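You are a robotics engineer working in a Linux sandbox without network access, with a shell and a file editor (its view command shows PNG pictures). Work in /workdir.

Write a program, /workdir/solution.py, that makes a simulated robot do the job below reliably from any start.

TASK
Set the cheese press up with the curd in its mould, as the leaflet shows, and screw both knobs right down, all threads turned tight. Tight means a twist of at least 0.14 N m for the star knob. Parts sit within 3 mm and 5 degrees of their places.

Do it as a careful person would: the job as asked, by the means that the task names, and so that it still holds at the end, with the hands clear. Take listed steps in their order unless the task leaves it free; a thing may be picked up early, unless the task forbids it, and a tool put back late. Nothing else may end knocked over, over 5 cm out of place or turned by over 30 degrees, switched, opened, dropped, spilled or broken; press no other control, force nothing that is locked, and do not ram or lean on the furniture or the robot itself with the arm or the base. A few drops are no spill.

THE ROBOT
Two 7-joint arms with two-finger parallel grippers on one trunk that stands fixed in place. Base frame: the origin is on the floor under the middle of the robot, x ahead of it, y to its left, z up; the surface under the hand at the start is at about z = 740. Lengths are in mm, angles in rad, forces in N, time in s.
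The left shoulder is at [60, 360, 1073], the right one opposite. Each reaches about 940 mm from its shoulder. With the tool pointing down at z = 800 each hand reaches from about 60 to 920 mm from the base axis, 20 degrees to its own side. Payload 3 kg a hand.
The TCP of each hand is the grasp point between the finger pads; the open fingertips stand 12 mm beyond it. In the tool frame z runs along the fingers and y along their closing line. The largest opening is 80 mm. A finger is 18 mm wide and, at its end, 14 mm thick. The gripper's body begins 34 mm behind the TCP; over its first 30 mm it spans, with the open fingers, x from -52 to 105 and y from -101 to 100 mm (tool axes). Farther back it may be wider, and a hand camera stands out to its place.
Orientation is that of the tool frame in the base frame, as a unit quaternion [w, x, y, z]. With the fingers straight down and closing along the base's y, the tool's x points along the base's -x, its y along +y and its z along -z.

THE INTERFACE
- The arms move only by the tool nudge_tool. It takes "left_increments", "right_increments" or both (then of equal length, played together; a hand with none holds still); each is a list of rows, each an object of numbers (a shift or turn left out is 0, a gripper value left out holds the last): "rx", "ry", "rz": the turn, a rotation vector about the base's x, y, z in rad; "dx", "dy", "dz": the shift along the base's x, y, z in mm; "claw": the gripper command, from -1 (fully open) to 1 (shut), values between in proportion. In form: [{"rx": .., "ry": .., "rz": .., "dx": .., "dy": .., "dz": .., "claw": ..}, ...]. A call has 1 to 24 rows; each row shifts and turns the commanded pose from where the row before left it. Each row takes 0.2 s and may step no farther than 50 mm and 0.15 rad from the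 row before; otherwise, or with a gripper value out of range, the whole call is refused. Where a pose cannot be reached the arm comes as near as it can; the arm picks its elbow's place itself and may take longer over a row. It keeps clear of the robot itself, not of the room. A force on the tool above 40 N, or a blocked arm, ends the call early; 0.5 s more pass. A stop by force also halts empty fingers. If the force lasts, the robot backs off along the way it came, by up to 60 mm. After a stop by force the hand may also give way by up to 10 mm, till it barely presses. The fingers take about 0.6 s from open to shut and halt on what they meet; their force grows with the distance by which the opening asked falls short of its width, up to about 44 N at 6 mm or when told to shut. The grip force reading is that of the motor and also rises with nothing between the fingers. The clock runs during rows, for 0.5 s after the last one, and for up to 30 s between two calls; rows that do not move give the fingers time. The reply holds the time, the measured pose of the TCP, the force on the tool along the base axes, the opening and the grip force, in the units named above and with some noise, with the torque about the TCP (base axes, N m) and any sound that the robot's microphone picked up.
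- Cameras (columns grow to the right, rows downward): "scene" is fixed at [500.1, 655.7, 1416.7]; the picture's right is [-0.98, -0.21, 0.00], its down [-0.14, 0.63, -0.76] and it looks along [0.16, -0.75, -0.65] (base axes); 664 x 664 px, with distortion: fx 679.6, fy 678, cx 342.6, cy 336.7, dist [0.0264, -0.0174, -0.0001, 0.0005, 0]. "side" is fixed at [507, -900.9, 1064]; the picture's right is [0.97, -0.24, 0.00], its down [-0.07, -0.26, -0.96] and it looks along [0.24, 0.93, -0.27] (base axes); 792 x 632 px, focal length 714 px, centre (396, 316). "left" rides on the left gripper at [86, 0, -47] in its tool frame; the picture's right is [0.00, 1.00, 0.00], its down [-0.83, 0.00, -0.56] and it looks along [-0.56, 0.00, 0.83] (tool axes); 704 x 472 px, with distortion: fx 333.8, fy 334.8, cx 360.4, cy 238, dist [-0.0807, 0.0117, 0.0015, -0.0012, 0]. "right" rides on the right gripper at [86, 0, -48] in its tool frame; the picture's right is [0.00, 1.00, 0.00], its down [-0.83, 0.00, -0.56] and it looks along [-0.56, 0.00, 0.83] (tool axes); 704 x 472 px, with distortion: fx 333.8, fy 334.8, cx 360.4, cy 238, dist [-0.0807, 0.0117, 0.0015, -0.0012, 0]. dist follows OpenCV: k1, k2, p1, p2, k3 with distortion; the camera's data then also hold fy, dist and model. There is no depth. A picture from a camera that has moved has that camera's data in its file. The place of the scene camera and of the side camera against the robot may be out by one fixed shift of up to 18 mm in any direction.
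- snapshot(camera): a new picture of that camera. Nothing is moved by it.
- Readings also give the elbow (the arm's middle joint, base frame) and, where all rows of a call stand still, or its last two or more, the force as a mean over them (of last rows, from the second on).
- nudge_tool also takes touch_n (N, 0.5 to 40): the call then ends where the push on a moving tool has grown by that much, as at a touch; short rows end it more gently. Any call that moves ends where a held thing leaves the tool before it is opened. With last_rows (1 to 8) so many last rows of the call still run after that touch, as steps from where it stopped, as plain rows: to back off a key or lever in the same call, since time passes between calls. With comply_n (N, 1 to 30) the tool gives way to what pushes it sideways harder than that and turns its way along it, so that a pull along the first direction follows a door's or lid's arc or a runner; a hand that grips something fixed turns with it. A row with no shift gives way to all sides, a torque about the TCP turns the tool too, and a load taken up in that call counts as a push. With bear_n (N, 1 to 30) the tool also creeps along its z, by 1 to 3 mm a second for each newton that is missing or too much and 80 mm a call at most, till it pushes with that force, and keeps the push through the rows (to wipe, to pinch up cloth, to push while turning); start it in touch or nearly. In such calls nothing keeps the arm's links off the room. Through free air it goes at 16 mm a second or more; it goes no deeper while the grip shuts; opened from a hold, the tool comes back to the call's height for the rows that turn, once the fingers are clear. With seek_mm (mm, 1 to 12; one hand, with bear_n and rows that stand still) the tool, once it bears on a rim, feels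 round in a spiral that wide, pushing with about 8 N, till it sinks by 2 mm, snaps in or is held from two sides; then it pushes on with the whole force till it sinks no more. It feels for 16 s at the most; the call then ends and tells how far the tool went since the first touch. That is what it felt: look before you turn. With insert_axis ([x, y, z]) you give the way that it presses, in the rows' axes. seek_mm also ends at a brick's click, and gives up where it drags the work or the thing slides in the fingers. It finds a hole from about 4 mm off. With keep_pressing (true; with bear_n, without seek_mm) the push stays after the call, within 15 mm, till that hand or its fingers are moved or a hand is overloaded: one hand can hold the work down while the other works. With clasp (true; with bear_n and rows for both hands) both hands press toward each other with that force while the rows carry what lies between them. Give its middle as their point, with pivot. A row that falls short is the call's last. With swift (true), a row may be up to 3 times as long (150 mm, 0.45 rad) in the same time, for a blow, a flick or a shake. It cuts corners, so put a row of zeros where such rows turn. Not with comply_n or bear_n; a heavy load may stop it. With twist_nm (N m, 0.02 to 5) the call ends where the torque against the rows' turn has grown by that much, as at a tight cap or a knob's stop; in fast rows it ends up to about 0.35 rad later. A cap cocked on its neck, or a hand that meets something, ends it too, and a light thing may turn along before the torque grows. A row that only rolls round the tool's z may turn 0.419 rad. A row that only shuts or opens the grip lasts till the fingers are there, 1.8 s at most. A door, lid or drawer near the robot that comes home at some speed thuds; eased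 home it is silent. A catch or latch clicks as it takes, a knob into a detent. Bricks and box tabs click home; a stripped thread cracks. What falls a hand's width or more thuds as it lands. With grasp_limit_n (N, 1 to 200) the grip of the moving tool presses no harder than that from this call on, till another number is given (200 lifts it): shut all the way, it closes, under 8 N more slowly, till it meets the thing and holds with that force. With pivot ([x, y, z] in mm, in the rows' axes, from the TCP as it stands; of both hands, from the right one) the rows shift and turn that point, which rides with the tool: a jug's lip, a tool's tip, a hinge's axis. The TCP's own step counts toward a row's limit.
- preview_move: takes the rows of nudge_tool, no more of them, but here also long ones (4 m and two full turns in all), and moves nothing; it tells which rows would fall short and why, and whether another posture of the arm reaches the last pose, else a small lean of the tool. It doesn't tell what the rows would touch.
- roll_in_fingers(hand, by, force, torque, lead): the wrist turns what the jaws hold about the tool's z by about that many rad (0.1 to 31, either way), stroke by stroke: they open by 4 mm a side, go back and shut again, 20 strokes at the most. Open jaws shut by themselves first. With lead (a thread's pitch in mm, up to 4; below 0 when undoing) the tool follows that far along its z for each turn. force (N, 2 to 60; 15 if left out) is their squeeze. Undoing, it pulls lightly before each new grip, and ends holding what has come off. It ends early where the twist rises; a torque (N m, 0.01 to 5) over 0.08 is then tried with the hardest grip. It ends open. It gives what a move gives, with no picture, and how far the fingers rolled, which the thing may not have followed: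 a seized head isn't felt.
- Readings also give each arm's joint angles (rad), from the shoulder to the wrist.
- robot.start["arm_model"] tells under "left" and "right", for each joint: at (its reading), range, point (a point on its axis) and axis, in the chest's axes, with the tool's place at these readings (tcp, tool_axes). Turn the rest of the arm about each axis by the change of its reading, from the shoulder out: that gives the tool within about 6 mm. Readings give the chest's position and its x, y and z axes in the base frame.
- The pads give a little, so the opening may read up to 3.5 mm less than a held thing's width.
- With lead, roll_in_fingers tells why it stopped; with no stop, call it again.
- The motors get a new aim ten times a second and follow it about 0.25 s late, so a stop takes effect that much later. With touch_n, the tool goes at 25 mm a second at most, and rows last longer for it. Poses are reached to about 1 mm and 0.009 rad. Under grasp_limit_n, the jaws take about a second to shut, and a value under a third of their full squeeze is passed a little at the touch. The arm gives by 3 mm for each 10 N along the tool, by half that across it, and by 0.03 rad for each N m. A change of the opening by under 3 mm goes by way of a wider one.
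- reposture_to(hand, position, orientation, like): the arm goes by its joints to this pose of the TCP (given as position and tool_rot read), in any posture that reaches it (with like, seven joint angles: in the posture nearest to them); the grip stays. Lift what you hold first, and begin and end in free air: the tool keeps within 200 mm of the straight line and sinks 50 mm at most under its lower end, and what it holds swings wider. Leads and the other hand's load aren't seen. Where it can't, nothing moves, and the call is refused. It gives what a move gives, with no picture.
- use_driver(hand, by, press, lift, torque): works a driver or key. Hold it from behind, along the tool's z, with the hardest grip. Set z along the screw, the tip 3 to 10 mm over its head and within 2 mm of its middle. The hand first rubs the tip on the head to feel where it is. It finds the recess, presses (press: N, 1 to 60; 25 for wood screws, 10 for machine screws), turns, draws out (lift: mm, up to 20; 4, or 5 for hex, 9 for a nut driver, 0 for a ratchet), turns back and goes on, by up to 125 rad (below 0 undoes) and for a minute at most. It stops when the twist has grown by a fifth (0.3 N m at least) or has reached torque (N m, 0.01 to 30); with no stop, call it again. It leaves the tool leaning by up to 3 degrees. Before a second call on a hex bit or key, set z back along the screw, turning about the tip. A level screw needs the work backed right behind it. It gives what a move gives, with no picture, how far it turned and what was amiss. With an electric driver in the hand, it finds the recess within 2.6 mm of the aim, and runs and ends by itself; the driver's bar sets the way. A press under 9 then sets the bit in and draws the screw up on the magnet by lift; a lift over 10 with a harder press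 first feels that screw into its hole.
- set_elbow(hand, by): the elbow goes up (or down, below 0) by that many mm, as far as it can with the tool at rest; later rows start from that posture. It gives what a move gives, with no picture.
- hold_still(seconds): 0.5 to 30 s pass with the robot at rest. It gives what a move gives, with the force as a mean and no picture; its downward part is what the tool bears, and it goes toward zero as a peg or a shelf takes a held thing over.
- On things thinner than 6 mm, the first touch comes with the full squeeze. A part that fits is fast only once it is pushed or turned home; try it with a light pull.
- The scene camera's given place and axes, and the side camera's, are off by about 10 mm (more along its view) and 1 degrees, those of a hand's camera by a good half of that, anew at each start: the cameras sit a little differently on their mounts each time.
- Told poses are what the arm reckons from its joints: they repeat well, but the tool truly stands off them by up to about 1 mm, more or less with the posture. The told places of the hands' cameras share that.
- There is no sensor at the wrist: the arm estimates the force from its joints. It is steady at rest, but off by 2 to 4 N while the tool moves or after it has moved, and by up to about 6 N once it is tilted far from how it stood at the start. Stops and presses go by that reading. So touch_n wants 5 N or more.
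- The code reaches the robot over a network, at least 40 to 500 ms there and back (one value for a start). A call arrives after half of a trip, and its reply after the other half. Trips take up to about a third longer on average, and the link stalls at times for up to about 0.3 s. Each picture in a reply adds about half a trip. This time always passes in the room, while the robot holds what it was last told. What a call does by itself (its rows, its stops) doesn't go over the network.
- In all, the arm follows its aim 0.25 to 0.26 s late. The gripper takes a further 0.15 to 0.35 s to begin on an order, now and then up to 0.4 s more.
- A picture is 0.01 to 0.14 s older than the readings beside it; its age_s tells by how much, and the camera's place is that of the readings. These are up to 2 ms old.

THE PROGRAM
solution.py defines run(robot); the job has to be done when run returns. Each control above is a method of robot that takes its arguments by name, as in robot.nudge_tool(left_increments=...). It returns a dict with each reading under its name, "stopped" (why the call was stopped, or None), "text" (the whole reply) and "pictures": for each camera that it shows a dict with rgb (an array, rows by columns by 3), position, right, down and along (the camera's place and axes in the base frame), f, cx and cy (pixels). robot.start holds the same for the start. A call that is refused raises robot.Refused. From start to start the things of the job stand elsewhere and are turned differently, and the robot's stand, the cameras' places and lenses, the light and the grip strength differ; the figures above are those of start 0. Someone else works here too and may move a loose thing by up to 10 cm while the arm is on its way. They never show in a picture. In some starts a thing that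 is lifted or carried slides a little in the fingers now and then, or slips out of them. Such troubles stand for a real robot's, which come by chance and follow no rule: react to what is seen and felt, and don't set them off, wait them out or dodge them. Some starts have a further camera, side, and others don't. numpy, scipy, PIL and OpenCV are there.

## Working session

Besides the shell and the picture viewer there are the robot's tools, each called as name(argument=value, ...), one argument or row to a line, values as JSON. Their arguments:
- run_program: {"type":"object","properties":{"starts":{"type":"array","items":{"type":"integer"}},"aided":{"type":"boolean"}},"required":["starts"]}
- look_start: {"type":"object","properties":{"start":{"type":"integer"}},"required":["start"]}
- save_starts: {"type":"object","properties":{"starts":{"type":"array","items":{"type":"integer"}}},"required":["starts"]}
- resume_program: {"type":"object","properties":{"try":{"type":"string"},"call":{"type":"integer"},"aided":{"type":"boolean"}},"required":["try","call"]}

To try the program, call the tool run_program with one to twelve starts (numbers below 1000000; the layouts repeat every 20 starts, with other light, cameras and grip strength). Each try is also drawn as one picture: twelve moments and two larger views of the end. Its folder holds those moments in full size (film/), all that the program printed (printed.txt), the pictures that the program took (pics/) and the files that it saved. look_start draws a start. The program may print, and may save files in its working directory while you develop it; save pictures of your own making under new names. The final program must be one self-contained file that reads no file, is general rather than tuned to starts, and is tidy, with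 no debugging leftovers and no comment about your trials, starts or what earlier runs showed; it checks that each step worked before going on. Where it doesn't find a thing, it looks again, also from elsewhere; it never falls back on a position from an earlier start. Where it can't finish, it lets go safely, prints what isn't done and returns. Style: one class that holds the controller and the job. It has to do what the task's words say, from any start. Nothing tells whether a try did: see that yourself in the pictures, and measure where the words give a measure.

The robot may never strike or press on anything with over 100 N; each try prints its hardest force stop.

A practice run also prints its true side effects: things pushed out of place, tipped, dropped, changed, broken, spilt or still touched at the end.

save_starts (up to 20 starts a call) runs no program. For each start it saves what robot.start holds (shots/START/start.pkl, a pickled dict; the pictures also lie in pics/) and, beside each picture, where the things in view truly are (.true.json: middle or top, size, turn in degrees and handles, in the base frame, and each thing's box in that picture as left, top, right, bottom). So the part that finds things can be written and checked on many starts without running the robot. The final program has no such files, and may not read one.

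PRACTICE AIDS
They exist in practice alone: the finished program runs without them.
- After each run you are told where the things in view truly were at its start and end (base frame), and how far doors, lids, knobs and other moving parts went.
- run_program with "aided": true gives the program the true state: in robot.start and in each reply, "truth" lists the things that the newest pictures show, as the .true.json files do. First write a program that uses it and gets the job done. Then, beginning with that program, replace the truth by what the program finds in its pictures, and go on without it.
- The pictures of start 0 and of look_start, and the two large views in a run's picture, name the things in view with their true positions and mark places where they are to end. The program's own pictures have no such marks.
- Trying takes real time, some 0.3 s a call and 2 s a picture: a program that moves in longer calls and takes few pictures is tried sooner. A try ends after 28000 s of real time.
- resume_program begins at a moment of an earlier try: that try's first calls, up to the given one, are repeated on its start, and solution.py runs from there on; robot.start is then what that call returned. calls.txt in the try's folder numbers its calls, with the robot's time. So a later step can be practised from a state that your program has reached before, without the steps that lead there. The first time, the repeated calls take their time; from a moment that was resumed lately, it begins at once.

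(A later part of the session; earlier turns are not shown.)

```bash
cd /workdir && wc -l src/*.py && cat build.sh && cat tmp/ed.py
```

```text
    79 src/a_geom.py
   163 src/b_models.py
   217 src/c_vision.py
   444 src/d_detect.py
   614 src/e_plan.py
   631 src/f_job.py
   138 src/z_debug.py
  2286 total
#!/bin/bash
# build.sh [final | extra files...]
cd /workdir
if [ "$1" = final ]; then cat src/[a-y]_*.py > solution.py; else cat src/[a-z]_*.py "$@" > solution.py; fi
python3 -c "import ast;ast.parse(open('solution.py').read())" && wc -l solution.py
def sub(f,a,b,n=1):
    s=open(f).read(); assert s.count(a)>=1,(f,a); assert n is None or s.count(a)==n,(f,a,s.count(a)); open(f,'w').write(s.replace(a,b))
B='src/b_models.py'; C='src/c_vision.py'; D='src/d_detect.py'; E='src/e_plan.py'; F='src/f_job.py'; ZZ='src/z_debug.py'
```

```bash
cd /workdir && sed -n 1,520p src/f_job.py
```

```text
# ---------------------------------------------------------------- the controller and the job

# Each part, with the rod that it goes on, in the leaflet's order.
STEPS = [("tray", 0), ("mould", 0), ("curd", 0), ("follower", 0), ("pusher", 0), ("oak bar", 0),
         *[("spring", x) for x in RODS], ("red bar", 0), *[("collar", x) for x in RODS], *[("knob", x) for x in RODS]]
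# Where the left hand's camera stands to look over the table, its heading and its lean; the right one's are mirrored.
LOOKOUTS = [((590, 10, 1090), 0.35, 0.3), ((600, 230, 1090), -0.6, 0.3), ((730, 300, 1040), 0.0, 0.12),
            ((600, 460, 1090), 0.0, 0.3)]
OTHER_LOOKOUTS = [(0, 0, 0), (45, 70, 0), (-45, -50, -20)]
PARKING = (490, 540, 1040)
LEGS_PER_STEP = 30
AWKWARD = 24
# The grip on a knob and the twist at which a stroke ends: while running it down, and while tightening it.
# The firm grip only slips over the lobes at well above the twist that counts as tight.
RUNNING, FIRM = Record(grip=20, twist=0.22), Record(grip=30, twist=1.0)


def rows_through(poses, step, swing=0.14):
    """The rows that lead through these poses, none longer than step or turning more than swing."""
    rows = []
    for start, end in zip(poses, poses[1:]):
        change = difference(start, end)
        count = math.ceil(max(np.linalg.norm(change[:3]) / step, np.linalg.norm(change[3:]) / swing, 0.1))
        rows += [dict(zip(("dx", "dy", "dz", "rx", "ry", "rz"), map(float, change / count)))] * count
    return rows


class CheesePress:
    """Drives the two arms and does the job, leg by leg. A leg that goes wrong raises RuntimeError,
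    and the next one is chosen from how things then stand."""

    def __init__(self, robot):
        self.robot, self.reading = robot, robot.start
        self.mounts, self.table_colours = {}, {}
        self.things, self.fitted, self.tightened, self.lost, self.snags = [], [], [], [], []
        self.base = self.bare = self.held = self.busy = None
        self.lookouts, self.legs = itertools.cycle(OTHER_LOOKOUTS), collections.Counter()

    # ---- moving

    def tool(self, hand):
        w, *vector = self.reading[hand + "_tool_rot"]
        pose = shift(*self.reading[hand + "_position"])
        pose[:3, :3] = Rotation.from_quat([*vector, w]).as_matrix()
        return pose

    def width(self, hand):
        return self.reading[hand + "_grip_width"]

    def at(self, hand, goal):
        miss = difference(self.tool(hand), goal)
        return np.linalg.norm(miss[:3]) < 5 and np.linalg.norm(miss[3:]) < 0.04

    def play(self, hand, rows, **options):
        """Plays the rows and tells whether they ran to their end."""
        for first in range(0, len(rows), 24):
            self.reading = self.robot.nudge_tool(**{hand + "_increments": rows[first:first + 24]}, **options)
            if self.reading["stopped"]:
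                return False
        return True

    def move(self, hand, *poses, step=30.0):
        if not self.play(hand, rows_through([self.tool(hand), *poses], step)):
            raise RuntimeError(f"the {hand} arm was stopped: {self.reading['stopped']}")

    def feel(self, hand, *poses, step=5.0, force=8.0):
        """Moves slowly, stops at a touch, and tells whether the way was free."""
        return self.play(hand, rows_through([self.tool(hand), *poses], step, 0.05), touch_n=force)

    def creep(self, hand, *poses):
        if not (self.feel(hand, *poses, step=10.0) and self.at(hand, poses[-1])):
            self.snags.append(poses[-1])
            raise RuntimeError(f"the {hand} hand did not get through: {self.reading['stopped'] or 'it fell short'}")

    def descend(self, hand, goal):
        """Lines up over the goal and comes straight down to it."""
        self.creep(hand, *straight_up(hand, goal, max(0, (self.tool(hand) - goal)[2, 3]))[::-1])

    def rise(self, hand, height):
        self.move(hand, *straight_up(hand, self.tool(hand), height)[1:], step=8)

    def open_to(self, hand, opening):
        self.play(hand, [{"claw": float(np.clip(1 - opening / 40, -1, 1))}])

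    def shut(self, hand, force):
        self.play(hand, [{"claw": 1.0}], grasp_limit_n=force)
        if force < 8:  # So light a grip builds up slowly.
            self.reading = self.robot.hold_still(seconds=3)

    def straighten(self, hand, goal, leeway):
        """Brings the arm back to the posture that the plans count on, if it has strayed from it."""
        angles = joint_angles(hand, goal)
        if abs(self.reading[hand + "_joint angles"][6] - angles[6]) > leeway or not self.at(hand, goal):
            *vector, w = Rotation.from_matrix(goal[:3, :3]).as_quat().tolist()
            with contextlib.suppress(self.robot.Refused):
                self.reading = self.robot.reposture_to(hand=hand, position=goal[:3, 3].tolist(),
                                                       orientation=[w, *vector], like=angles)
        if not self.at(hand, goal):
            self.snags.append(goal)
            raise RuntimeError(f"the {hand} arm fell short")

    def others(self, *parts):
        return [thing for thing in self.things if not any(thing is part for part in parts)]

    def scene(self, *without):
        """The scene in which to carry a plan out: with a little more slack than it was made with."""
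        return relief(self.others(*without), self.snags, 2.5)

    def travel(self, hand, goal, high=False):
        """Goes clear of everything to a pose straight over the goal, with the other arm out of the way.
        It keeps over the height of the loose parts or, if high, of the rods, wherever they may be."""
        if self.busy not in (None, hand):
            self.park(self.busy)
        self.busy, part, load = hand, None, None
        if self.held and self.held.hand == hand:
            part, skin = self.held.part, SHAPES[self.held.part.kind].skin
            load = carry(self.held.grip, skin[::len(skin) // 400 + 1])
        loose = [SHAPES[thing.kind].height for thing in self.others(part, *self.fitted) if thing.kind in PARTS]
        floor = TABLE + 28 + max([ROD_TOP if high else 30, *loose])
        tools = route(self.scene(part), hand, self.tool(hand), goal, self.width(hand), load, floor)
        self.move(hand, *straight_up(hand, self.tool(hand), (tools[0] - self.tool(hand))[2, 3])[1:])
        self.straighten(hand, self.tool(hand), 0.5)
        self.move(hand, *tools[2:-1:2], tools[-1])
        self.straighten(hand, tools[-1], 0.15)

    def park(self, hand):
        self.travel(hand, shift(*PARKING * np.array([1, SIDES[hand], 1])) @ DOWN, high=True)
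        self.busy = None

    # ---- looking

    def look(self, hand):
        """A view; if the hand holds a part that shows in it, also a new measure of how that sits in the fingers."""
        self.reading = self.robot.hold_still(seconds=0.5)
        held = self.held if self.held and self.held.hand == hand else None
        picture = self.robot.snapshot(camera=hand)["pictures"][hand]
        view = make_view(hand, picture, self.reading[hand + "_position"], self.width(hand) + bool(held))
        if hand in self.mounts:
            view.camera, view.table = view.tool @ self.mounts[hand], self.table_colours[hand]
        if held:
            grip, share = fit_held(view, held.part.kind, held.grip)
            if share > 0.35:
                held.grip, view.load = grip, [Record(kind=held.part.kind, pose=view.tool @ grip)]
        return view

    def sweep_table(self, hand, offset):
        """Pictures of that hand's half of the table."""
        views, side = [], SIDES[hand]
        for place, yaw, lean in LOOKOUTS:
            axes = turn(side * yaw * Z) @ turn(lean * Y) @ DOWN
            self.travel(hand, shift(*np.add(place, offset) * (1, side, 1)) @ axes @ shift(*-CAMERA_MOUNT[:3, 3]), True)
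            if not self.held and self.width(hand) < 75:
                self.open_to(hand, 80)
            views.append(self.look(hand))
        return views

    def survey(self):
        """Finds every thing, and how the cameras sit on the hands."""
        views, offset = [], next(self.lookouts)
        self.park("right")
        for hand in SIDES:
            own = self.sweep_table(hand, offset)
            mount = mount_from_pads(own)
            for view in own:
                view.camera = view.tool @ mount
            self.mounts[hand], self.table_colours[hand] = mount, table_colour(own)
            for view in own:
                view.table = self.table_colours[hand]
            views += own
        things = [*detect("base", views, 1, []), *detect_boards(views), *detect("leaflet", views, 1, [])]
        for kind in (*GROUNDS, "leaflet") if self.legs[0] < 3 else ["base"]:
            if not any(thing.kind == kind and sure(thing) for thing in things):
                raise RuntimeError(f"the {kind} is nowhere to be seen")
        for kind, count in PARTS.items():
            things += detect(kind, views, count, things)
        self.things, self.base = things, things[0]
        face_pins(self.base, views)
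        self.mounts = adjust(views, self.mounts, [t for t in things if t.kind != "leaflet" and t.share > 0.5])
        for view in views:
            view.camera = view.tool @ self.mounts[view.hand]
        self.bare = bare_ground(views, things)

    def close_up(self, pose):
        """Pictures of a place from nearby, from two sides."""
        hand, views = "left" if pose[1, 3] > 0 else "right", []
        x, y, _ = pose[:3, 3] - SHOULDERS[hand]
        place = shift(*pose[:2, 3], max(TABLE + 120, pose[2, 3] + 90))
        for yaw in (-0.7, 0.7):
            self.travel(hand, place @ turn((math.atan2(y, x) + yaw) * Z) @ DOWN)
            views.append(self.look(hand))
        return views

    def search_rounds(self):
        """Further pictures, round by round: by the hand that is out, by the other one, and from behind the press."""
        offset = next(self.lookouts)
        for hand in sorted(SIDES, key=lambda hand: hand != self.busy):
            yield self.sweep_table(hand, offset)
        yield [view for y in (-90, 90) for view in self.close_up(shift(100, y, 150) @ self.base.pose)]

    def search(self, kind, others):
        """Looks for a thing of that kind, apart from the others. A part must also show from nearby.
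        Gives None if there is none."""
        views, tried = [], []
        self.legs[self.progress()] += 3
        for further, least, most in zip(self.search_rounds(), (0.52, 0.33, 0.45), (2, 3, 2)):
            views += further
            for thing in [guess for guess in distinct(detect_anyhow(kind, views, others), tried) if guess.share > least][:most]:
                if kind in PARTS:
                    views += self.close_up(thing.pose)
                    thing = confirm(thing, views[-2:], others)
                if sure(thing) and thing.share > 0.55:
                    return thing
                tried.append(thing)
        return max(filter(sure, tried), key=lambda thing: thing.share, default=None) if kind in FAINT else None

    def find(self, kind):
        """Looks for a missing part: over the table and then, if it is due, on its seat."""
        due, x = STEPS[len(self.fitted)]
        if part := self.search(kind, self.things):
            self.things.append(part)
        elif kind == due:
            part = Record(kind=kind, pose=self.seat(kind, x))
            ways = {hand: seatings(self.scene(), hand, kind, part.pose) for hand in SIDES}
            hand = min(SIDES, key=lambda hand: ways[hand].costs.min())
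            self.travel(hand, ways[hand].tools[ways[hand].costs.argmin()])
            self.things.append(part)
            self.fitted.append(part)
            self.check_seated(hand, x, HANDLING[kind].seat)

    def forget(self, part):
        """Gives up the place of a part that is not there, so that it is looked for anew."""
        self.things = self.others(part)
        self.fitted = [thing for thing in self.fitted if thing is not part]
        self.lost.append(part.kind)
        raise RuntimeError(f"the {part.kind} is not where it was")

    def support(self, kind):
        return next(thing for thing in (self.base, *self.fitted) if thing.kind == HANDLING[kind].support)

    def seat(self, kind, x):
        """The pose of a part at home in the press."""
        support = self.support(kind)
        under = HANDLING[support.kind].seat if support is not self.base else 0
        return shift(*carry(support.pose, (x, 0, HANDLING[kind].seat - under))) @ turn(heading(self.base.pose) * Z)

    def shift_press(self, pose):
        """Takes a new pose for the base, and carries the fitted parts along."""
        change = shift(*pose[:3, 3]) @ turn(heading(pose) * Z) @ inverse(self.base.pose)
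        for thing in (self.base, *self.fitted):
            thing.pose = change @ thing.pose

    def sight_base(self, views):
        """Measures where the base stands. If it is not near its place, it is looked for, and the leg ends."""
        if not in_sight(views, self.base, self.fitted):
            return
        pose, share = fit_standing(views, "base", self.base.pose, self.fitted, [1.5, 1.5, 0.7, 0.001, 0.001, 0.01])
        if share < 0.55:
            wider = fit_standing(views, "base", pose, self.fitted, [6, 6, 0.7, 0.001, 0.001, 0.08], 30, 0.7)
            pose, share = wider if wider[1] > share + 0.08 else (pose, share)
        if share < 0.35:
            if found := self.search("base", []):
                self.shift_press(found.pose @ turn(math.pi * (found.pose[:3, 0] @ self.base.pose[:3, 0] < 0) * Z))
            raise RuntimeError("the base was not where it had been")
        self.shift_press(pose)

    def sight_seat(self, views, kind, x):
        """Measures where the press stands, and then the very thing that the part goes into or over."""
        support, before = self.support(kind), self.base.pose
        self.sight_base(views)
        if HANDLING[kind].entry == ROD_TOP:
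            starts = [pose for pose in (self.base.pose, before) if np.linalg.norm((pose - self.base.pose)[:3, 3]) < 2.5]
            fits = [fit_rod_tops(views, pose, [x] if x else RODS) for pose in starts]
            self.shift_press(max(fits, key=lambda entry: entry[1])[0])
        elif support is not self.base:
            support.pose = fit_standing(views, support.kind, support.pose, [self.base, *self.fitted[:-2]],
                                        [1, 1, 0.5, 0.001, 0.001, 0.01 * (support.kind == "tray")], 1)[0]

    # ---- taking parts

    def holding(self):
        width, squash = self.width(self.held.hand), 14 if self.held.part.kind == "curd" else 5.5
        return width > 0.4 and -squash < width - self.held.width < 3.5

    def approach(self, part, plan):
        """Comes down over a part and looks at it twice on the way.
        Gives the planned tool pose, set right by those looks, or None if the part lies too differently."""
        hand, planned, views = plan.hand, part.pose, []
        self.travel(hand, raised(plan.tool, 75))
        self.open_to(hand, plan.opening)
        for height in (75, 42):
            self.descend(hand, raised(part.pose @ inverse(planned) @ plan.tool, height))
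            views.append(self.look(hand))
            found = settle(part.kind, part.pose, views, self.others(part))
            if found.share < 0.42 or fit_standing(views[-1:], part.kind, found.pose, [self.base], np.zeros(6), 1)[1] < 0.3:
                self.forget(part)
            part.pose = found.pose
            if np.abs(difference(planned, part.pose) / (5, 5, 4, 0.1, 0.1, 0.3)).max() > 1:
                return None
        return part.pose @ inverse(planned) @ plan.tool

    def take(self, part, plan):
        hand, tool = plan.hand, self.approach(part, plan)
        if tool is None:
            return
        self.creep(hand, raised(tool, 38), tool)
        frame, local = clasped(part.kind, inverse(self.tool(hand)) @ part.pose)
        self.shut(hand, HANDLING[part.kind].force)
        self.held = Record(hand=hand, part=part, grip=frame @ local, width=plan.width or HANDLING[part.kind].width,
                           taken=tool, spot=plan.spot, stance=plan.stance, tries=0)
        if not self.holding():
            self.held = None
            self.open_to(hand, plan.opening)
            self.snags.append(tool)
            raise RuntimeError(f"the fingers missed the {part.kind}")
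        self.rise(hand, 25)
        self.look(hand)

    def drag(self, part, plan):
        """Presses on a part with the fingertips and draws it along."""
        hand, tool = plan.hand, self.approach(part, plan)
        if tool is None:
            return
        self.creep(hand, raised(tool, 10))
        self.feel(hand, raised(tool, -6), step=2.0, force=6.0)
        self.play(hand, rows_through([change @ tool for change in plan.path], 4.5), bear_n=8, insert_axis=[0, 0, -1])
        there = shift(*(self.tool(hand) - tool)[:2, 3]) @ part.pose
        part.pose = resting(part.kind, way_of(part.kind, there), there, self.things, (0, 0))
        self.rise(hand, 40)

    def topple(self, bar):
        plan = plan_toppling(bar, self.others(bar), self.snags)
        if np.isfinite(plan.cost):
            self.drag(bar, plan)
        self.forget(bar)

    def tow(self, plan):
        """Lifts one end of the press a little by its rod, and draws it along."""
        hand, grip = plan.hand, inverse(self.base.pose) @ plan.tool
        self.travel(hand, raised(plan.tool, 40))
        self.open_to(hand, plan.opening)
        self.descend(hand, raised(plan.tool, 40))
        self.sight_seat([self.look(hand)], "knob", plan.x)
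        tool = self.base.pose @ grip
        self.descend(hand, tool)
        self.shut(hand, 200)
        lifted = shift(*carry(turn(heading(self.base.pose) * Z), (-math.copysign(5, plan.x), 0, 10))) @ tool
        if self.width(hand) > 4:
            self.play(hand, rows_through([tool, *[change @ lifted for change in plan.path], plan.path[-1] @ tool], 5.5))
        made = min(plan.path, key=lambda change: np.linalg.norm((change @ tool - self.tool(hand))[:2, 3]))
        self.shift_press(made @ self.base.pose)
        self.snags.clear()
        self.open_to(hand, plan.opening)
        self.rise(hand, 45)
        self.sight_base([self.look(hand)])

    def make_room(self, part, x):
        """Draws a flat part into reach, or the press to a handier place. Tells whether there was a way to."""
        others, press = self.others(part), [self.base, *self.fitted]
        if part.kind in PRESS_POINTS and (plan := plan_drag(part, others, self.bare, self.snags)):
            self.drag(part, plan)
        elif plan := plan_tow(press, RODS[len(self.tightened):], part, self.seat(part.kind, x),
                              self.others(part, *press), self.bare, self.snags):
            self.tow(plan)
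        return plan is not None

    def reach_for(self, part, x, plan, cost):
        """Takes a part by this plan or, where the cost is high, does something that lowers it."""
        if cost > AWKWARD and self.make_room(part, x):
            return
        loose = [thing for thing in self.others(part, *self.fitted) if thing.kind in PARTS]
        if np.isfinite(cost):
            self.take(part, plan)
        elif plan := plan_clearing(loose, [self.base.pose, part.pose], self.things, self.bare, self.snags):
            self.take(plan.part, plan)
        else:
            self.forget(part)

    def fetch(self, kind, x):
        """Takes a part of that kind, or does what is needed before it can be taken."""
        seat = self.seat(kind, x)
        part = min((thing for thing in self.others(*self.fitted) if thing.kind == kind), default=None,
                   key=lambda thing: np.linalg.norm((thing.pose - seat)[:2, 3]))
        if part is None:
            self.find(kind)
        elif not way_of(kind, part.pose).tip:
            plan = plan_move(part, seat, self.others(part), self.bare, self.snags)
            costs = [plan_strokes(relief(self.things), self.base.pose @ shift(rod, 0, KNOB_DOWN)).cost
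                     for rod in RODS[len(self.tightened):] if kind == "knob"]
            self.reach_for(part, x, plan, max([plan.cost, *costs]))
        elif kind in BARS:
            self.topple(part)
        else:
            plan = plan_righting(part, self.others(part), self.bare, self.snags)
            self.reach_for(part, x, plan, plan.cost)

    def stranded(self):
        """A small part that will be out of reach behind the press once the oak bar is on; None if there is none."""
        fixed = [thing for thing in self.things if thing.kind not in PARTS]
        fixed.append(Record(kind="oak bar", pose=self.seat("oak bar", 0)))
        return next((part for part in self.things if PARTS.get(part.kind) == 2 and pick_cost(part, fixed, ()) == math.inf), None)

    def gather(self, part):
        plan = plan_clearing([part], [self.base.pose, part.pose], self.things, self.bare, self.snags)
        self.reach_for(part, RODS[0], plan, plan.cost if plan else math.inf)

    # ---- leaving parts

    def let_go(self, gap):
        held, self.held = self.held, None
        held.part.pose = self.tool(held.hand) @ held.grip
        self.open_to(held.hand, held.width + gap)

    def put_aside(self):
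        """Sets the held part down: on the spot chosen for it, or else on the handiest free one."""
        held, hand, part = self.held, self.held.hand, self.held.part
        scene, spots = self.scene(part), [held.spot]
        if held.spot is None:
            spots = free_spots(scene, part.kind, self.others(part), self.bare)
            spots = sorted(spots, key=lambda spot: np.linalg.norm((spot - self.tool(hand))[:2, 3]))[:300:3]
        held.spot, grips = None, held.stance @ inverse(held.grip)[None]
        ways = [set_downs(scene, hand, part.kind, spot, grips, held.width, 2.5 * held.tries) for spot in spots]
        way = min(ways, key=lambda way: way.costs[0], default=None)
        if way is None or not np.isfinite(way.costs[0]):
            raise RuntimeError(f"there is no place to put the {part.kind}")
        spot = way.tools[0] @ held.grip
        self.travel(hand, raised(way.tools[0], 30))
        self.descend(hand, raised(way.tools[0], 22))
        self.look(hand)
        self.feel(hand, raised(spot @ inverse(held.grip), way.rises[0] + 0.5), step=3.0, force=6.0)
        self.let_go(12)
        if held.stance[2, 2] < 0.999:  # It tips over by itself, and is looked for anew.
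            self.things, self.lost = self.others(part), [*self.lost, part.kind]
            self.reading = self.robot.hold_still(seconds=1)
        self.rise(hand, 35)

    def insert(self, x, way):
        """Brings the held part over its place, lines it up by sight and lowers it home."""
        held, hand, kind, views = self.held, self.held.hand, self.held.part.kind, []
        how, spin = HANDLING[kind], inverse(self.seat(kind, x)) @ way.tools[0] @ held.grip
        top = max(how.entry, how.seat + way.rises[0])

        def over(height, aside=(0, 0)):
            tool = raised(self.seat(kind, x) @ spin @ inverse(held.grip), height - how.seat)
            return nudged(tool, np.r_[aside @ unit(tool[:3, :2].T * (1, 1, 0)), 0, 0, 0])

        def over_now():
            return how.seat + (self.tool(hand) - over(how.seat))[2, 3]

        def sight():
            views.append(self.look(hand))
            if not views[-1].load:
                raise RuntimeError(f"the {kind} does not show in the fingers")
            self.sight_seat(views[-3:], kind, x)

        for aside in ((20, 55), (20, -55)) if kind in BARS else [(0, 0)]:
            self.travel(hand, over(top + 35, aside))
            sight()
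        for height in (top + 45, top + 9) if over_now() > top + 70 else [top + 9]:
            self.descend(hand, over(height))
            sight()
        for aside in (0, 0, 1.5, -1.5, 3, -3):
            needed = rises(self.scene(held.part), hand, over(how.seat)[None], how.width + 7)[1, 0]
            goal = how.seat + np.clip(needed, 0.3 if kind in ("tray", "mould", "knob") else 1.2, way.rises[0] + 3)
            self.creep(hand, over(top + 4, (aside, 0)))
            if self.feel(hand, over(max(goal, how.entry - 8), (aside, 0)), step=2.0, force=6.0) and goal < how.entry - 8:
                self.feel(hand, over(goal), step=4.0, force=12.0)
            if over_now() < min(goal + 3, how.entry - 3):
                return
            self.rise(hand, top + 8 - over_now())
            views.clear()
            sight()
        raise RuntimeError(f"the {kind} does not go in")

    def check_seated(self, hand, x, home):
        """Backs off and looks whether the newest part rests on its seat, at that height over the base's underside."""
        *around, part = self.base, *self.fitted
        kind, views, how = part.kind, [], HANDLING[part.kind]
        leeway = 8 if kind in ("curd", "spring") else 3.5  # These show poorly; the part on top of them tells more.
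        spread = np.array([1, 1, 1.5, 0.01, 0.01, 0 if kind in ROUND else 0.15 if kind == "knob" else 0.02])
        part.pose = shift(*self.seat(kind, x)[:2, 3], self.base.pose[2, 3] + home) @ turn(heading(part.pose) * Z)
        for _ in range(2):
            self.rise(hand, 35)
            views.append(self.look(hand))
            self.sight_base(views)
            pose, share = fit_standing(views, kind, part.pose, around, spread)
            for height in steps(0, how.entry - home, 5) if share < 0.62 else ():
                other = fit_standing(views, kind, raised(part.pose, height), around, spread * (2, 2, 2, 6, 6, 2), 6)
                pose, share = other if other[1] > share + 0.08 else (pose, share)
            miss = difference(part.pose, pose)
            if share > 0.4 and np.abs(miss[:5] / (leeway, leeway, leeway, 0.08, 0.08)).max() < 1:
                part.pose = pose if leeway < 5 else part.pose
                return
        if share < 0.4:
            self.forget(part)
        self.fitted.pop().pose = pose
        raise RuntimeError(f"the {kind} is not down on its seat")

    def place(self, kind, x):
        """Fits the held part, or puts it aside to be taken anew."""
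        held, hand, part, seat = self.held, self.held.hand, self.held.part, self.seat(kind, x)
        self.reading, held.tries = self.robot.hold_still(seconds=0.5), held.tries + 1
        if self.holding():
            due = part.kind == kind and held.spot is None and held.tries < 3
            way = due and seatings(self.scene(part), hand, kind, seat, inverse(held.grip)[None])
            if not (due and np.isfinite(way.costs[0])):
                self.put_aside()
                return
            self.insert(x, way)
        else:
            self.snags.append(held.taken)
        self.let_go(7)
        if part.kind != kind or np.linalg.norm((part.pose - self.seat(kind, x))[:2, 3]) > 15:
            self.forget(part)
        self.fitted.append(part)
        self.check_seated(hand, x, HANDLING[kind].seat)

    def sight_knob(self, view, knob):
        """Measures how a knob stands on its rod. Gives how far it is turned back from what was thought,
```

```bash
cd /workdir && sed -n 520,640p src/f_job.py; cat src/z_debug.py
```

```text
        """Measures how a knob stands on its rod. Gives how far it is turned back from what was thought,
        or None if it does not show there."""
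        pose, share = max((fit_standing([view], "knob", knob.pose @ turn(k * LOBE / 4 * Z), [self.base],
                                        [1, 1, 0.4, 0.002, 0.002, 0.1], 2) for k in range(4)), key=lambda entry: entry[1])
        if share < 0.4:
            return None
        lag = (heading(pose) - heading(knob.pose) + LOBE / 4) % LOBE - LOBE / 4
        knob.pose = shift(*pose[:3, 3]) @ turn((heading(knob.pose) + lag) * Z)
        return lag

    def stroke(self, hand, knob, angle, manner):
        """Grips a knob, turns it down by that angle or until it resists, and lets go.
        Gives how far the hand went and whether it was resisted."""
        start, axis = self.tool(hand), shift(*knob.pose[:3, 3])
        self.shut(hand, manner.grip)
        tools = [axis @ shift(z=-part * (PITCH / (2 * math.pi) + 0.7 / angle)) @ turn(-part * Z) @ inverse(axis) @ start
                 for part in steps(0, angle, 0.14)]
        gripped = self.width(hand) > 30
        resisted = gripped and not self.play(hand, rows_through(tools, 20, 0.149), twist_nm=manner.twist)
        turned, gripped = -heading(self.tool(hand) @ inverse(start)), self.width(hand) > 30
        self.open_to(hand, 48)
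        if not gripped:
            raise RuntimeError("the fingers lost the knob")
        knob.pose = raised(knob.pose, -PITCH * turned / (2 * math.pi)) @ turn(-turned * Z)
        return turned, resisted

    def screw_down(self, knob, x):
        """Turns a knob down its rod, stroke by stroke. The twist that the arm feels is rough, so each sign of
        resistance is followed by a short, firm stroke: the knob is tight once it is seen to stay behind in that."""
        plan = plan_strokes(self.scene(knob), self.base.pose @ shift(x, 0, KNOB_DOWN))
        if not np.isfinite(plan.cost):
            raise RuntimeError("there is no way to turn the knob")
        hand, manner, resisted = plan.hand, RUNNING, False

        def hold(angle):
            return shift(*knob.pose[:3, 3]) @ turn(angle * Z) @ plan.grip

        def on_lobes(highest):
            return highest - (highest - heading(knob.pose)) % LOBE

        self.travel(hand, raised(hold(on_lobes(plan.high + 0.1)), 40))
        self.open_to(hand, 48)
        self.descend(hand, raised(hold(on_lobes(plan.high + 0.1)), 35))
        view = self.look(hand)
        self.sight_base([view])
        if self.sight_knob(view, knob) is None:
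            self.forget(knob)
        angle = on_lobes(plan.high + 0.1)
        self.descend(hand, hold(angle))
        for _ in range(int(12 * 2 * math.pi / (plan.high - plan.low))):
            lag = self.sight_knob(self.look(hand), knob)
            if lag is None:
                raise RuntimeError("the knob does not show between the fingers")
            if manner is FIRM and lag > 0.25 and not resisted:
                self.check_seated(hand, x, KNOB_DOWN)
                self.tightened.append(knob)
                return
            manner = FIRM if resisted or abs(lag) > 0.06 else RUNNING
            angle = on_lobes(angle + LOBE / 2)
            if np.abs(difference(self.tool(hand), hold(angle)) / (1, 1, 1, 0.02, 0.02, 0.06)).max() > 1:
                self.move(hand, hold(angle))
            turned, resisted = self.stroke(hand, knob, 0.4 if manner is FIRM else max(angle - plan.low, 0.8), manner)
            way_back = steps(angle - turned, on_lobes(plan.high + 0.1), 0.14)
            self.move(hand, *map(hold, way_back[1:]))
            angle = way_back[-1]
        raise RuntimeError("the knob does not get tight")

    # ---- the job

    def progress(self):
        return len(self.fitted) + len(self.tightened)

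    def next_leg(self):
        if self.base is None:
            self.survey()
        elif sum(part.kind == "knob" for part in self.fitted) > len(self.tightened):
            self.screw_down(self.fitted[-1], RODS[len(self.tightened)])
        elif self.held:
            self.place(*STEPS[len(self.fitted)])
        elif self.lost:
            self.find(self.lost.pop())
        elif not self.fitted and self.legs[0] < LEGS_PER_STEP / 2 and (part := self.stranded()):
            self.gather(part)
        else:
            self.fetch(*STEPS[len(self.fitted)])

    def clear_away(self):
        if self.held and self.holding():
            self.put_aside()
        self.held = None
        if self.busy:
            self.park(self.busy)

    def attempt(self, leg):
        try:
            leg()
        except (RuntimeError, ValueError, self.robot.Refused) as trouble:
            print("Setback:", trouble)

    def run(self):
        while len(self.tightened) < len(RODS) and self.legs[self.progress()] < LEGS_PER_STEP:
            self.legs[self.progress()] += 1
            self.attempt(self.next_leg)
        for _ in range(3):
            self.attempt(self.clear_away)
        undone = [f"fit the {kind}" for kind, _ in STEPS[len(self.fitted):]]
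        undone += ["screw a knob down"] * (len(RODS) - len(self.tightened))
        print("Not done: " + ", ".join(undone) if undone else "The press is set up and both knobs are tight.")


def run(robot):
    CheesePress(robot).run()


# ---------------------------------------------------------------- practice only
import pickle, time, traceback, copy, base64, zlib
np.set_printoptions(suppress=True, precision=2, linewidth=220)
_LOG = open("log.txt", "w")
_D = Record(calls=0, job=None, looks=[], t0=time.process_time())


def _log(*a):
    print(f"[{_D.calls}]", *a, file=_LOG, flush=True)


def _fmt(pose):
    return f"{pose[:3, 3].round(1)} h{heading(pose) / DEG:.1f} t{angle_between(pose[:3, 2], Z) / DEG:.1f}"


def _dif(a, b):
    d = difference(a, b)
    return f"{d[:3].round(2)}{(d[3:] / DEG).round(1)}"


class _Spy:
    def __init__(self, robot):
        self.robot, self.start, self.Refused = robot, robot.start, robot.Refused

    def __getattr__(self, name):
        def call(**k):
            try:
                r = getattr(self.robot, name)(**k)
            except self.Refused as e:
                _log("  ! REFUSED", name, e)
                raise
            _D.calls += 1
            if name == "reposture_to":
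                h = k["hand"]
                _log("  reposture", h, np.array(_D.job.reading[h + "_joint angles"]), "->", np.array(r[h + "_joint angles"]), "want", np.array(k["like"]), f"dt {r['time'] - _D.job.reading['time']:.1f}", np.subtract(r[h + "_position"], k["position"]))
            if "twist_nm" in k:
                h = "left" if "left_increments" in k else "right"
                _log("      stroke", len(k[h + "_increments"]), r[h + "_position"], "F", r[h + "_contact_force"], "T", r[h + "_ft_torque"], "w", r[h + "_grip_width"])
            extra = [l for l in r.get("text", "").split("\n") if not l.startswith(("left", "right", "chest", "time"))]
            if name not in ("snapshot",) and (r.get("stopped") or any("heard" in l for l in extra)):
                h = "left" if "left_increments" in k or k.get("hand") == "left" else "right"
                _log("  !", name, r.get("stopped"), [l for l in extra if "heard" in l], r[h + "_position"], "F", r[h + "_contact_force"], "w", r[h + "_grip_width"])
            return r
        return call


def _wrapf(name, say):
    f = globals()[name]

    def g(*a, **k):
        r = f(*a, **k)
        _log("   ", name, say(r, *a, **k))
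        return r
    globals()[name] = g


def _wrapm(name, before=None, after=None):
    f = getattr(CheesePress, name)

    def g(self, *a, **k):
        if before:
            before(self, *a, **k)
        r = f(self, *a, **k)
        if after:
            after(self, r, *a, **k)
        return r
    setattr(CheesePress, name, g)


def _state(self):
    return copy.deepcopy({k: v for k, v in vars(self).items() if k not in ("robot", "reading", "bare", "lookouts")})


def _looked(self, view, hand):
    _D.looks.append(dict(call=_D.calls, view={k: v for k, v in vars(view).items() if k != "image"}, state=_state(self)))


def _arrived(self, r, hand, *poses, **k):
    e = difference(poses[-1], self.tool(hand))
    if (np.linalg.norm(e[:3]) > 2 or np.linalg.norm(e[3:]) > 0.02) and not self.reading["stopped"]:
        a = posture(hand, poses[-1][None])
        _log("  short", hand, _dif(poses[-1], self.tool(hand)), "goal", poses[-1][:3, 3], "stretch", a.stretch, "roll", a.roll, "q", self.reading[hand + "_joint angles"])


def _surveyed(self, r):
    for t in self.things:
        _log("   ", t.kind, _fmt(t.pose), f"{t.share:.2f} {t.colour:.2f}")
    for h, m in self.mounts.items():
        _log("   ", h, _dif(CAMERA_MOUNT, m))
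    cv2.imwrite("bare.png", self.bare.reshape(MAP_SIZE).astype(np.uint8) * 255)


_settle = settle
_wrapf("fit_held", lambda r, view, kind, grip: f"{kind} {r[1]:.2f} {_dif(grip, r[0])}")
_wrapf("fit_standing", lambda r, views, kind, pose, *a, **k: f"{kind} n{len(views)} {r[1]:.2f} {_dif(pose, r[0])}")
_wrapf("fit_rod_tops", lambda r, views, base, rods: f"{r[1]:.2f} {_dif(base, r[0])}")
_wrapf("plan_move", lambda r, part, *a, **k: f"{part.kind} {r.hand} cost {r.cost:.1f} lean {math.asin(np.clip((inverse(part.pose) @ r.tool)[2, 0], -1, 1)) / DEG:.0f} open {r.opening} spot {None if r.spot is None else _fmt(r.spot)}")
_wrapf("detect", lambda r, kind, *a, **k: f"{kind} " + "; ".join(f"{_fmt(t.pose)} {t.share:.2f} {t.colour:.2f}" for t in r)) if False else None
_wrapf("settle", lambda t, kind, pose, views, *a: f"{t.kind} n{len(views)} {_fmt(t.pose)} {t.share:.2f} {t.colour:.2f}")
_wrapf("sure", lambda r, t: f"{t.kind} {_fmt(t.pose)} {t.share:.2f} {t.colour:.2f} {r}")
_wrapm("look", after=_looked)
_wrapm("move", after=_arrived)
_wrapm("feel", after=_arrived)
_wrapm("survey", after=_surveyed)
_wrapm("shut", after=lambda self, r, hand, force: _log("    shut w", self.width(hand), "g", self.reading[hand + "_grip_force"]))
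_wrapm("stroke", after=lambda self, r, hand, knob, angle, manner: _log("    stroked", np.round(r, 2), "grip", manner.grip, "after open", self.reading[hand + "_position"], self.width(hand), self.reading[hand + "_contact_force"], "knob", _fmt(knob.pose)))
_wrapm("let_go", before=lambda self, gap: _log("    let go", _fmt(inverse(self.base.pose) @ self.tool(self.held.hand) @ self.held.grip), "F", self.reading[self.held.hand + "_contact_force"]))
_wrapm("next_leg", before=lambda self: (_log(f"== {(STEPS + [('end', 0)])[len(self.fitted)]} held={bool(self.held)} t={self.reading['time']} cpu={time.process_time() - _D.t0:.0f}"), _D.looks.append(dict(call=_D.calls, state=_state(self)))))
for _n in ("insert", "put_aside", "drag", "tow", "screw_down", "check_seated", "gather"):
    _wrapm(_n, before=lambda self, *a, _n=_n: _log("  " + _n))
_wrapm("search", before=lambda self, kind, *a: _log("  search", kind))
_wrapf("plan_tow", lambda r, *a: r and f"{r.hand} {r.x} cost {r.cost:.1f} {_dif(a[0][0].pose, r.path[-1] @ a[0][0].pose)}")
_wrapf("plan_righting", lambda r, part, *a: f"{part.kind} {_fmt(part.pose)} cost {r.cost:.1f} " + (f"{r.hand} lean {math.asin(r.tool[2, 0]) / DEG:.0f} spot {_fmt(r.spot)} stance {_fmt(r.stance)}" if r.cost < 1e9 else ""))
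_wrapf("detect_anyhow", lambda r, kind, views, *a: f"{kind} n{len(views)} " + "; ".join(f"{_fmt(t.pose)} {t.share:.2f} {t.colour:.2f}" for t in r))
_wrapf("confirm", lambda t, *a: f"{t.kind} {_fmt(t.pose)} {t.share:.2f} {t.colour:.2f}")
_wrapf("plan_toppling", lambda r, *a: f"cost {r.cost:.0f} " + (f"{r.hand} {r.path[-1][:2, 3]}" if r.cost < 1e9 else ""))
_wrapf("plan_drag", lambda r, *a: r and f"{r.hand} {r.path[-1][:2, 3]}")
_wrapf("plan_clearing", lambda r, *a: r and f"{r.part.kind} {r.hand} {_fmt(r.spot)}")
_print = print


def print(*a, **k):
    if "file" not in k:
        _log("PRINT", *a)
    _print(*a, **k)


def run(robot):
    job = _D.job = CheesePress(_Spy(robot))
    try:
        _main(job) if "_main" in globals() else job.run()
    except BaseException:
        print(traceback.format_exc()[-1500:])
    finally:
        _log("end t", job.reading["time"], "cpu", time.process_time() - _D.t0)
        pickle.dump(dict(looks=_D.looks, bare=None if job.bare is None else np.packbits(job.bare)), open("looks.pkl", "wb"))
```

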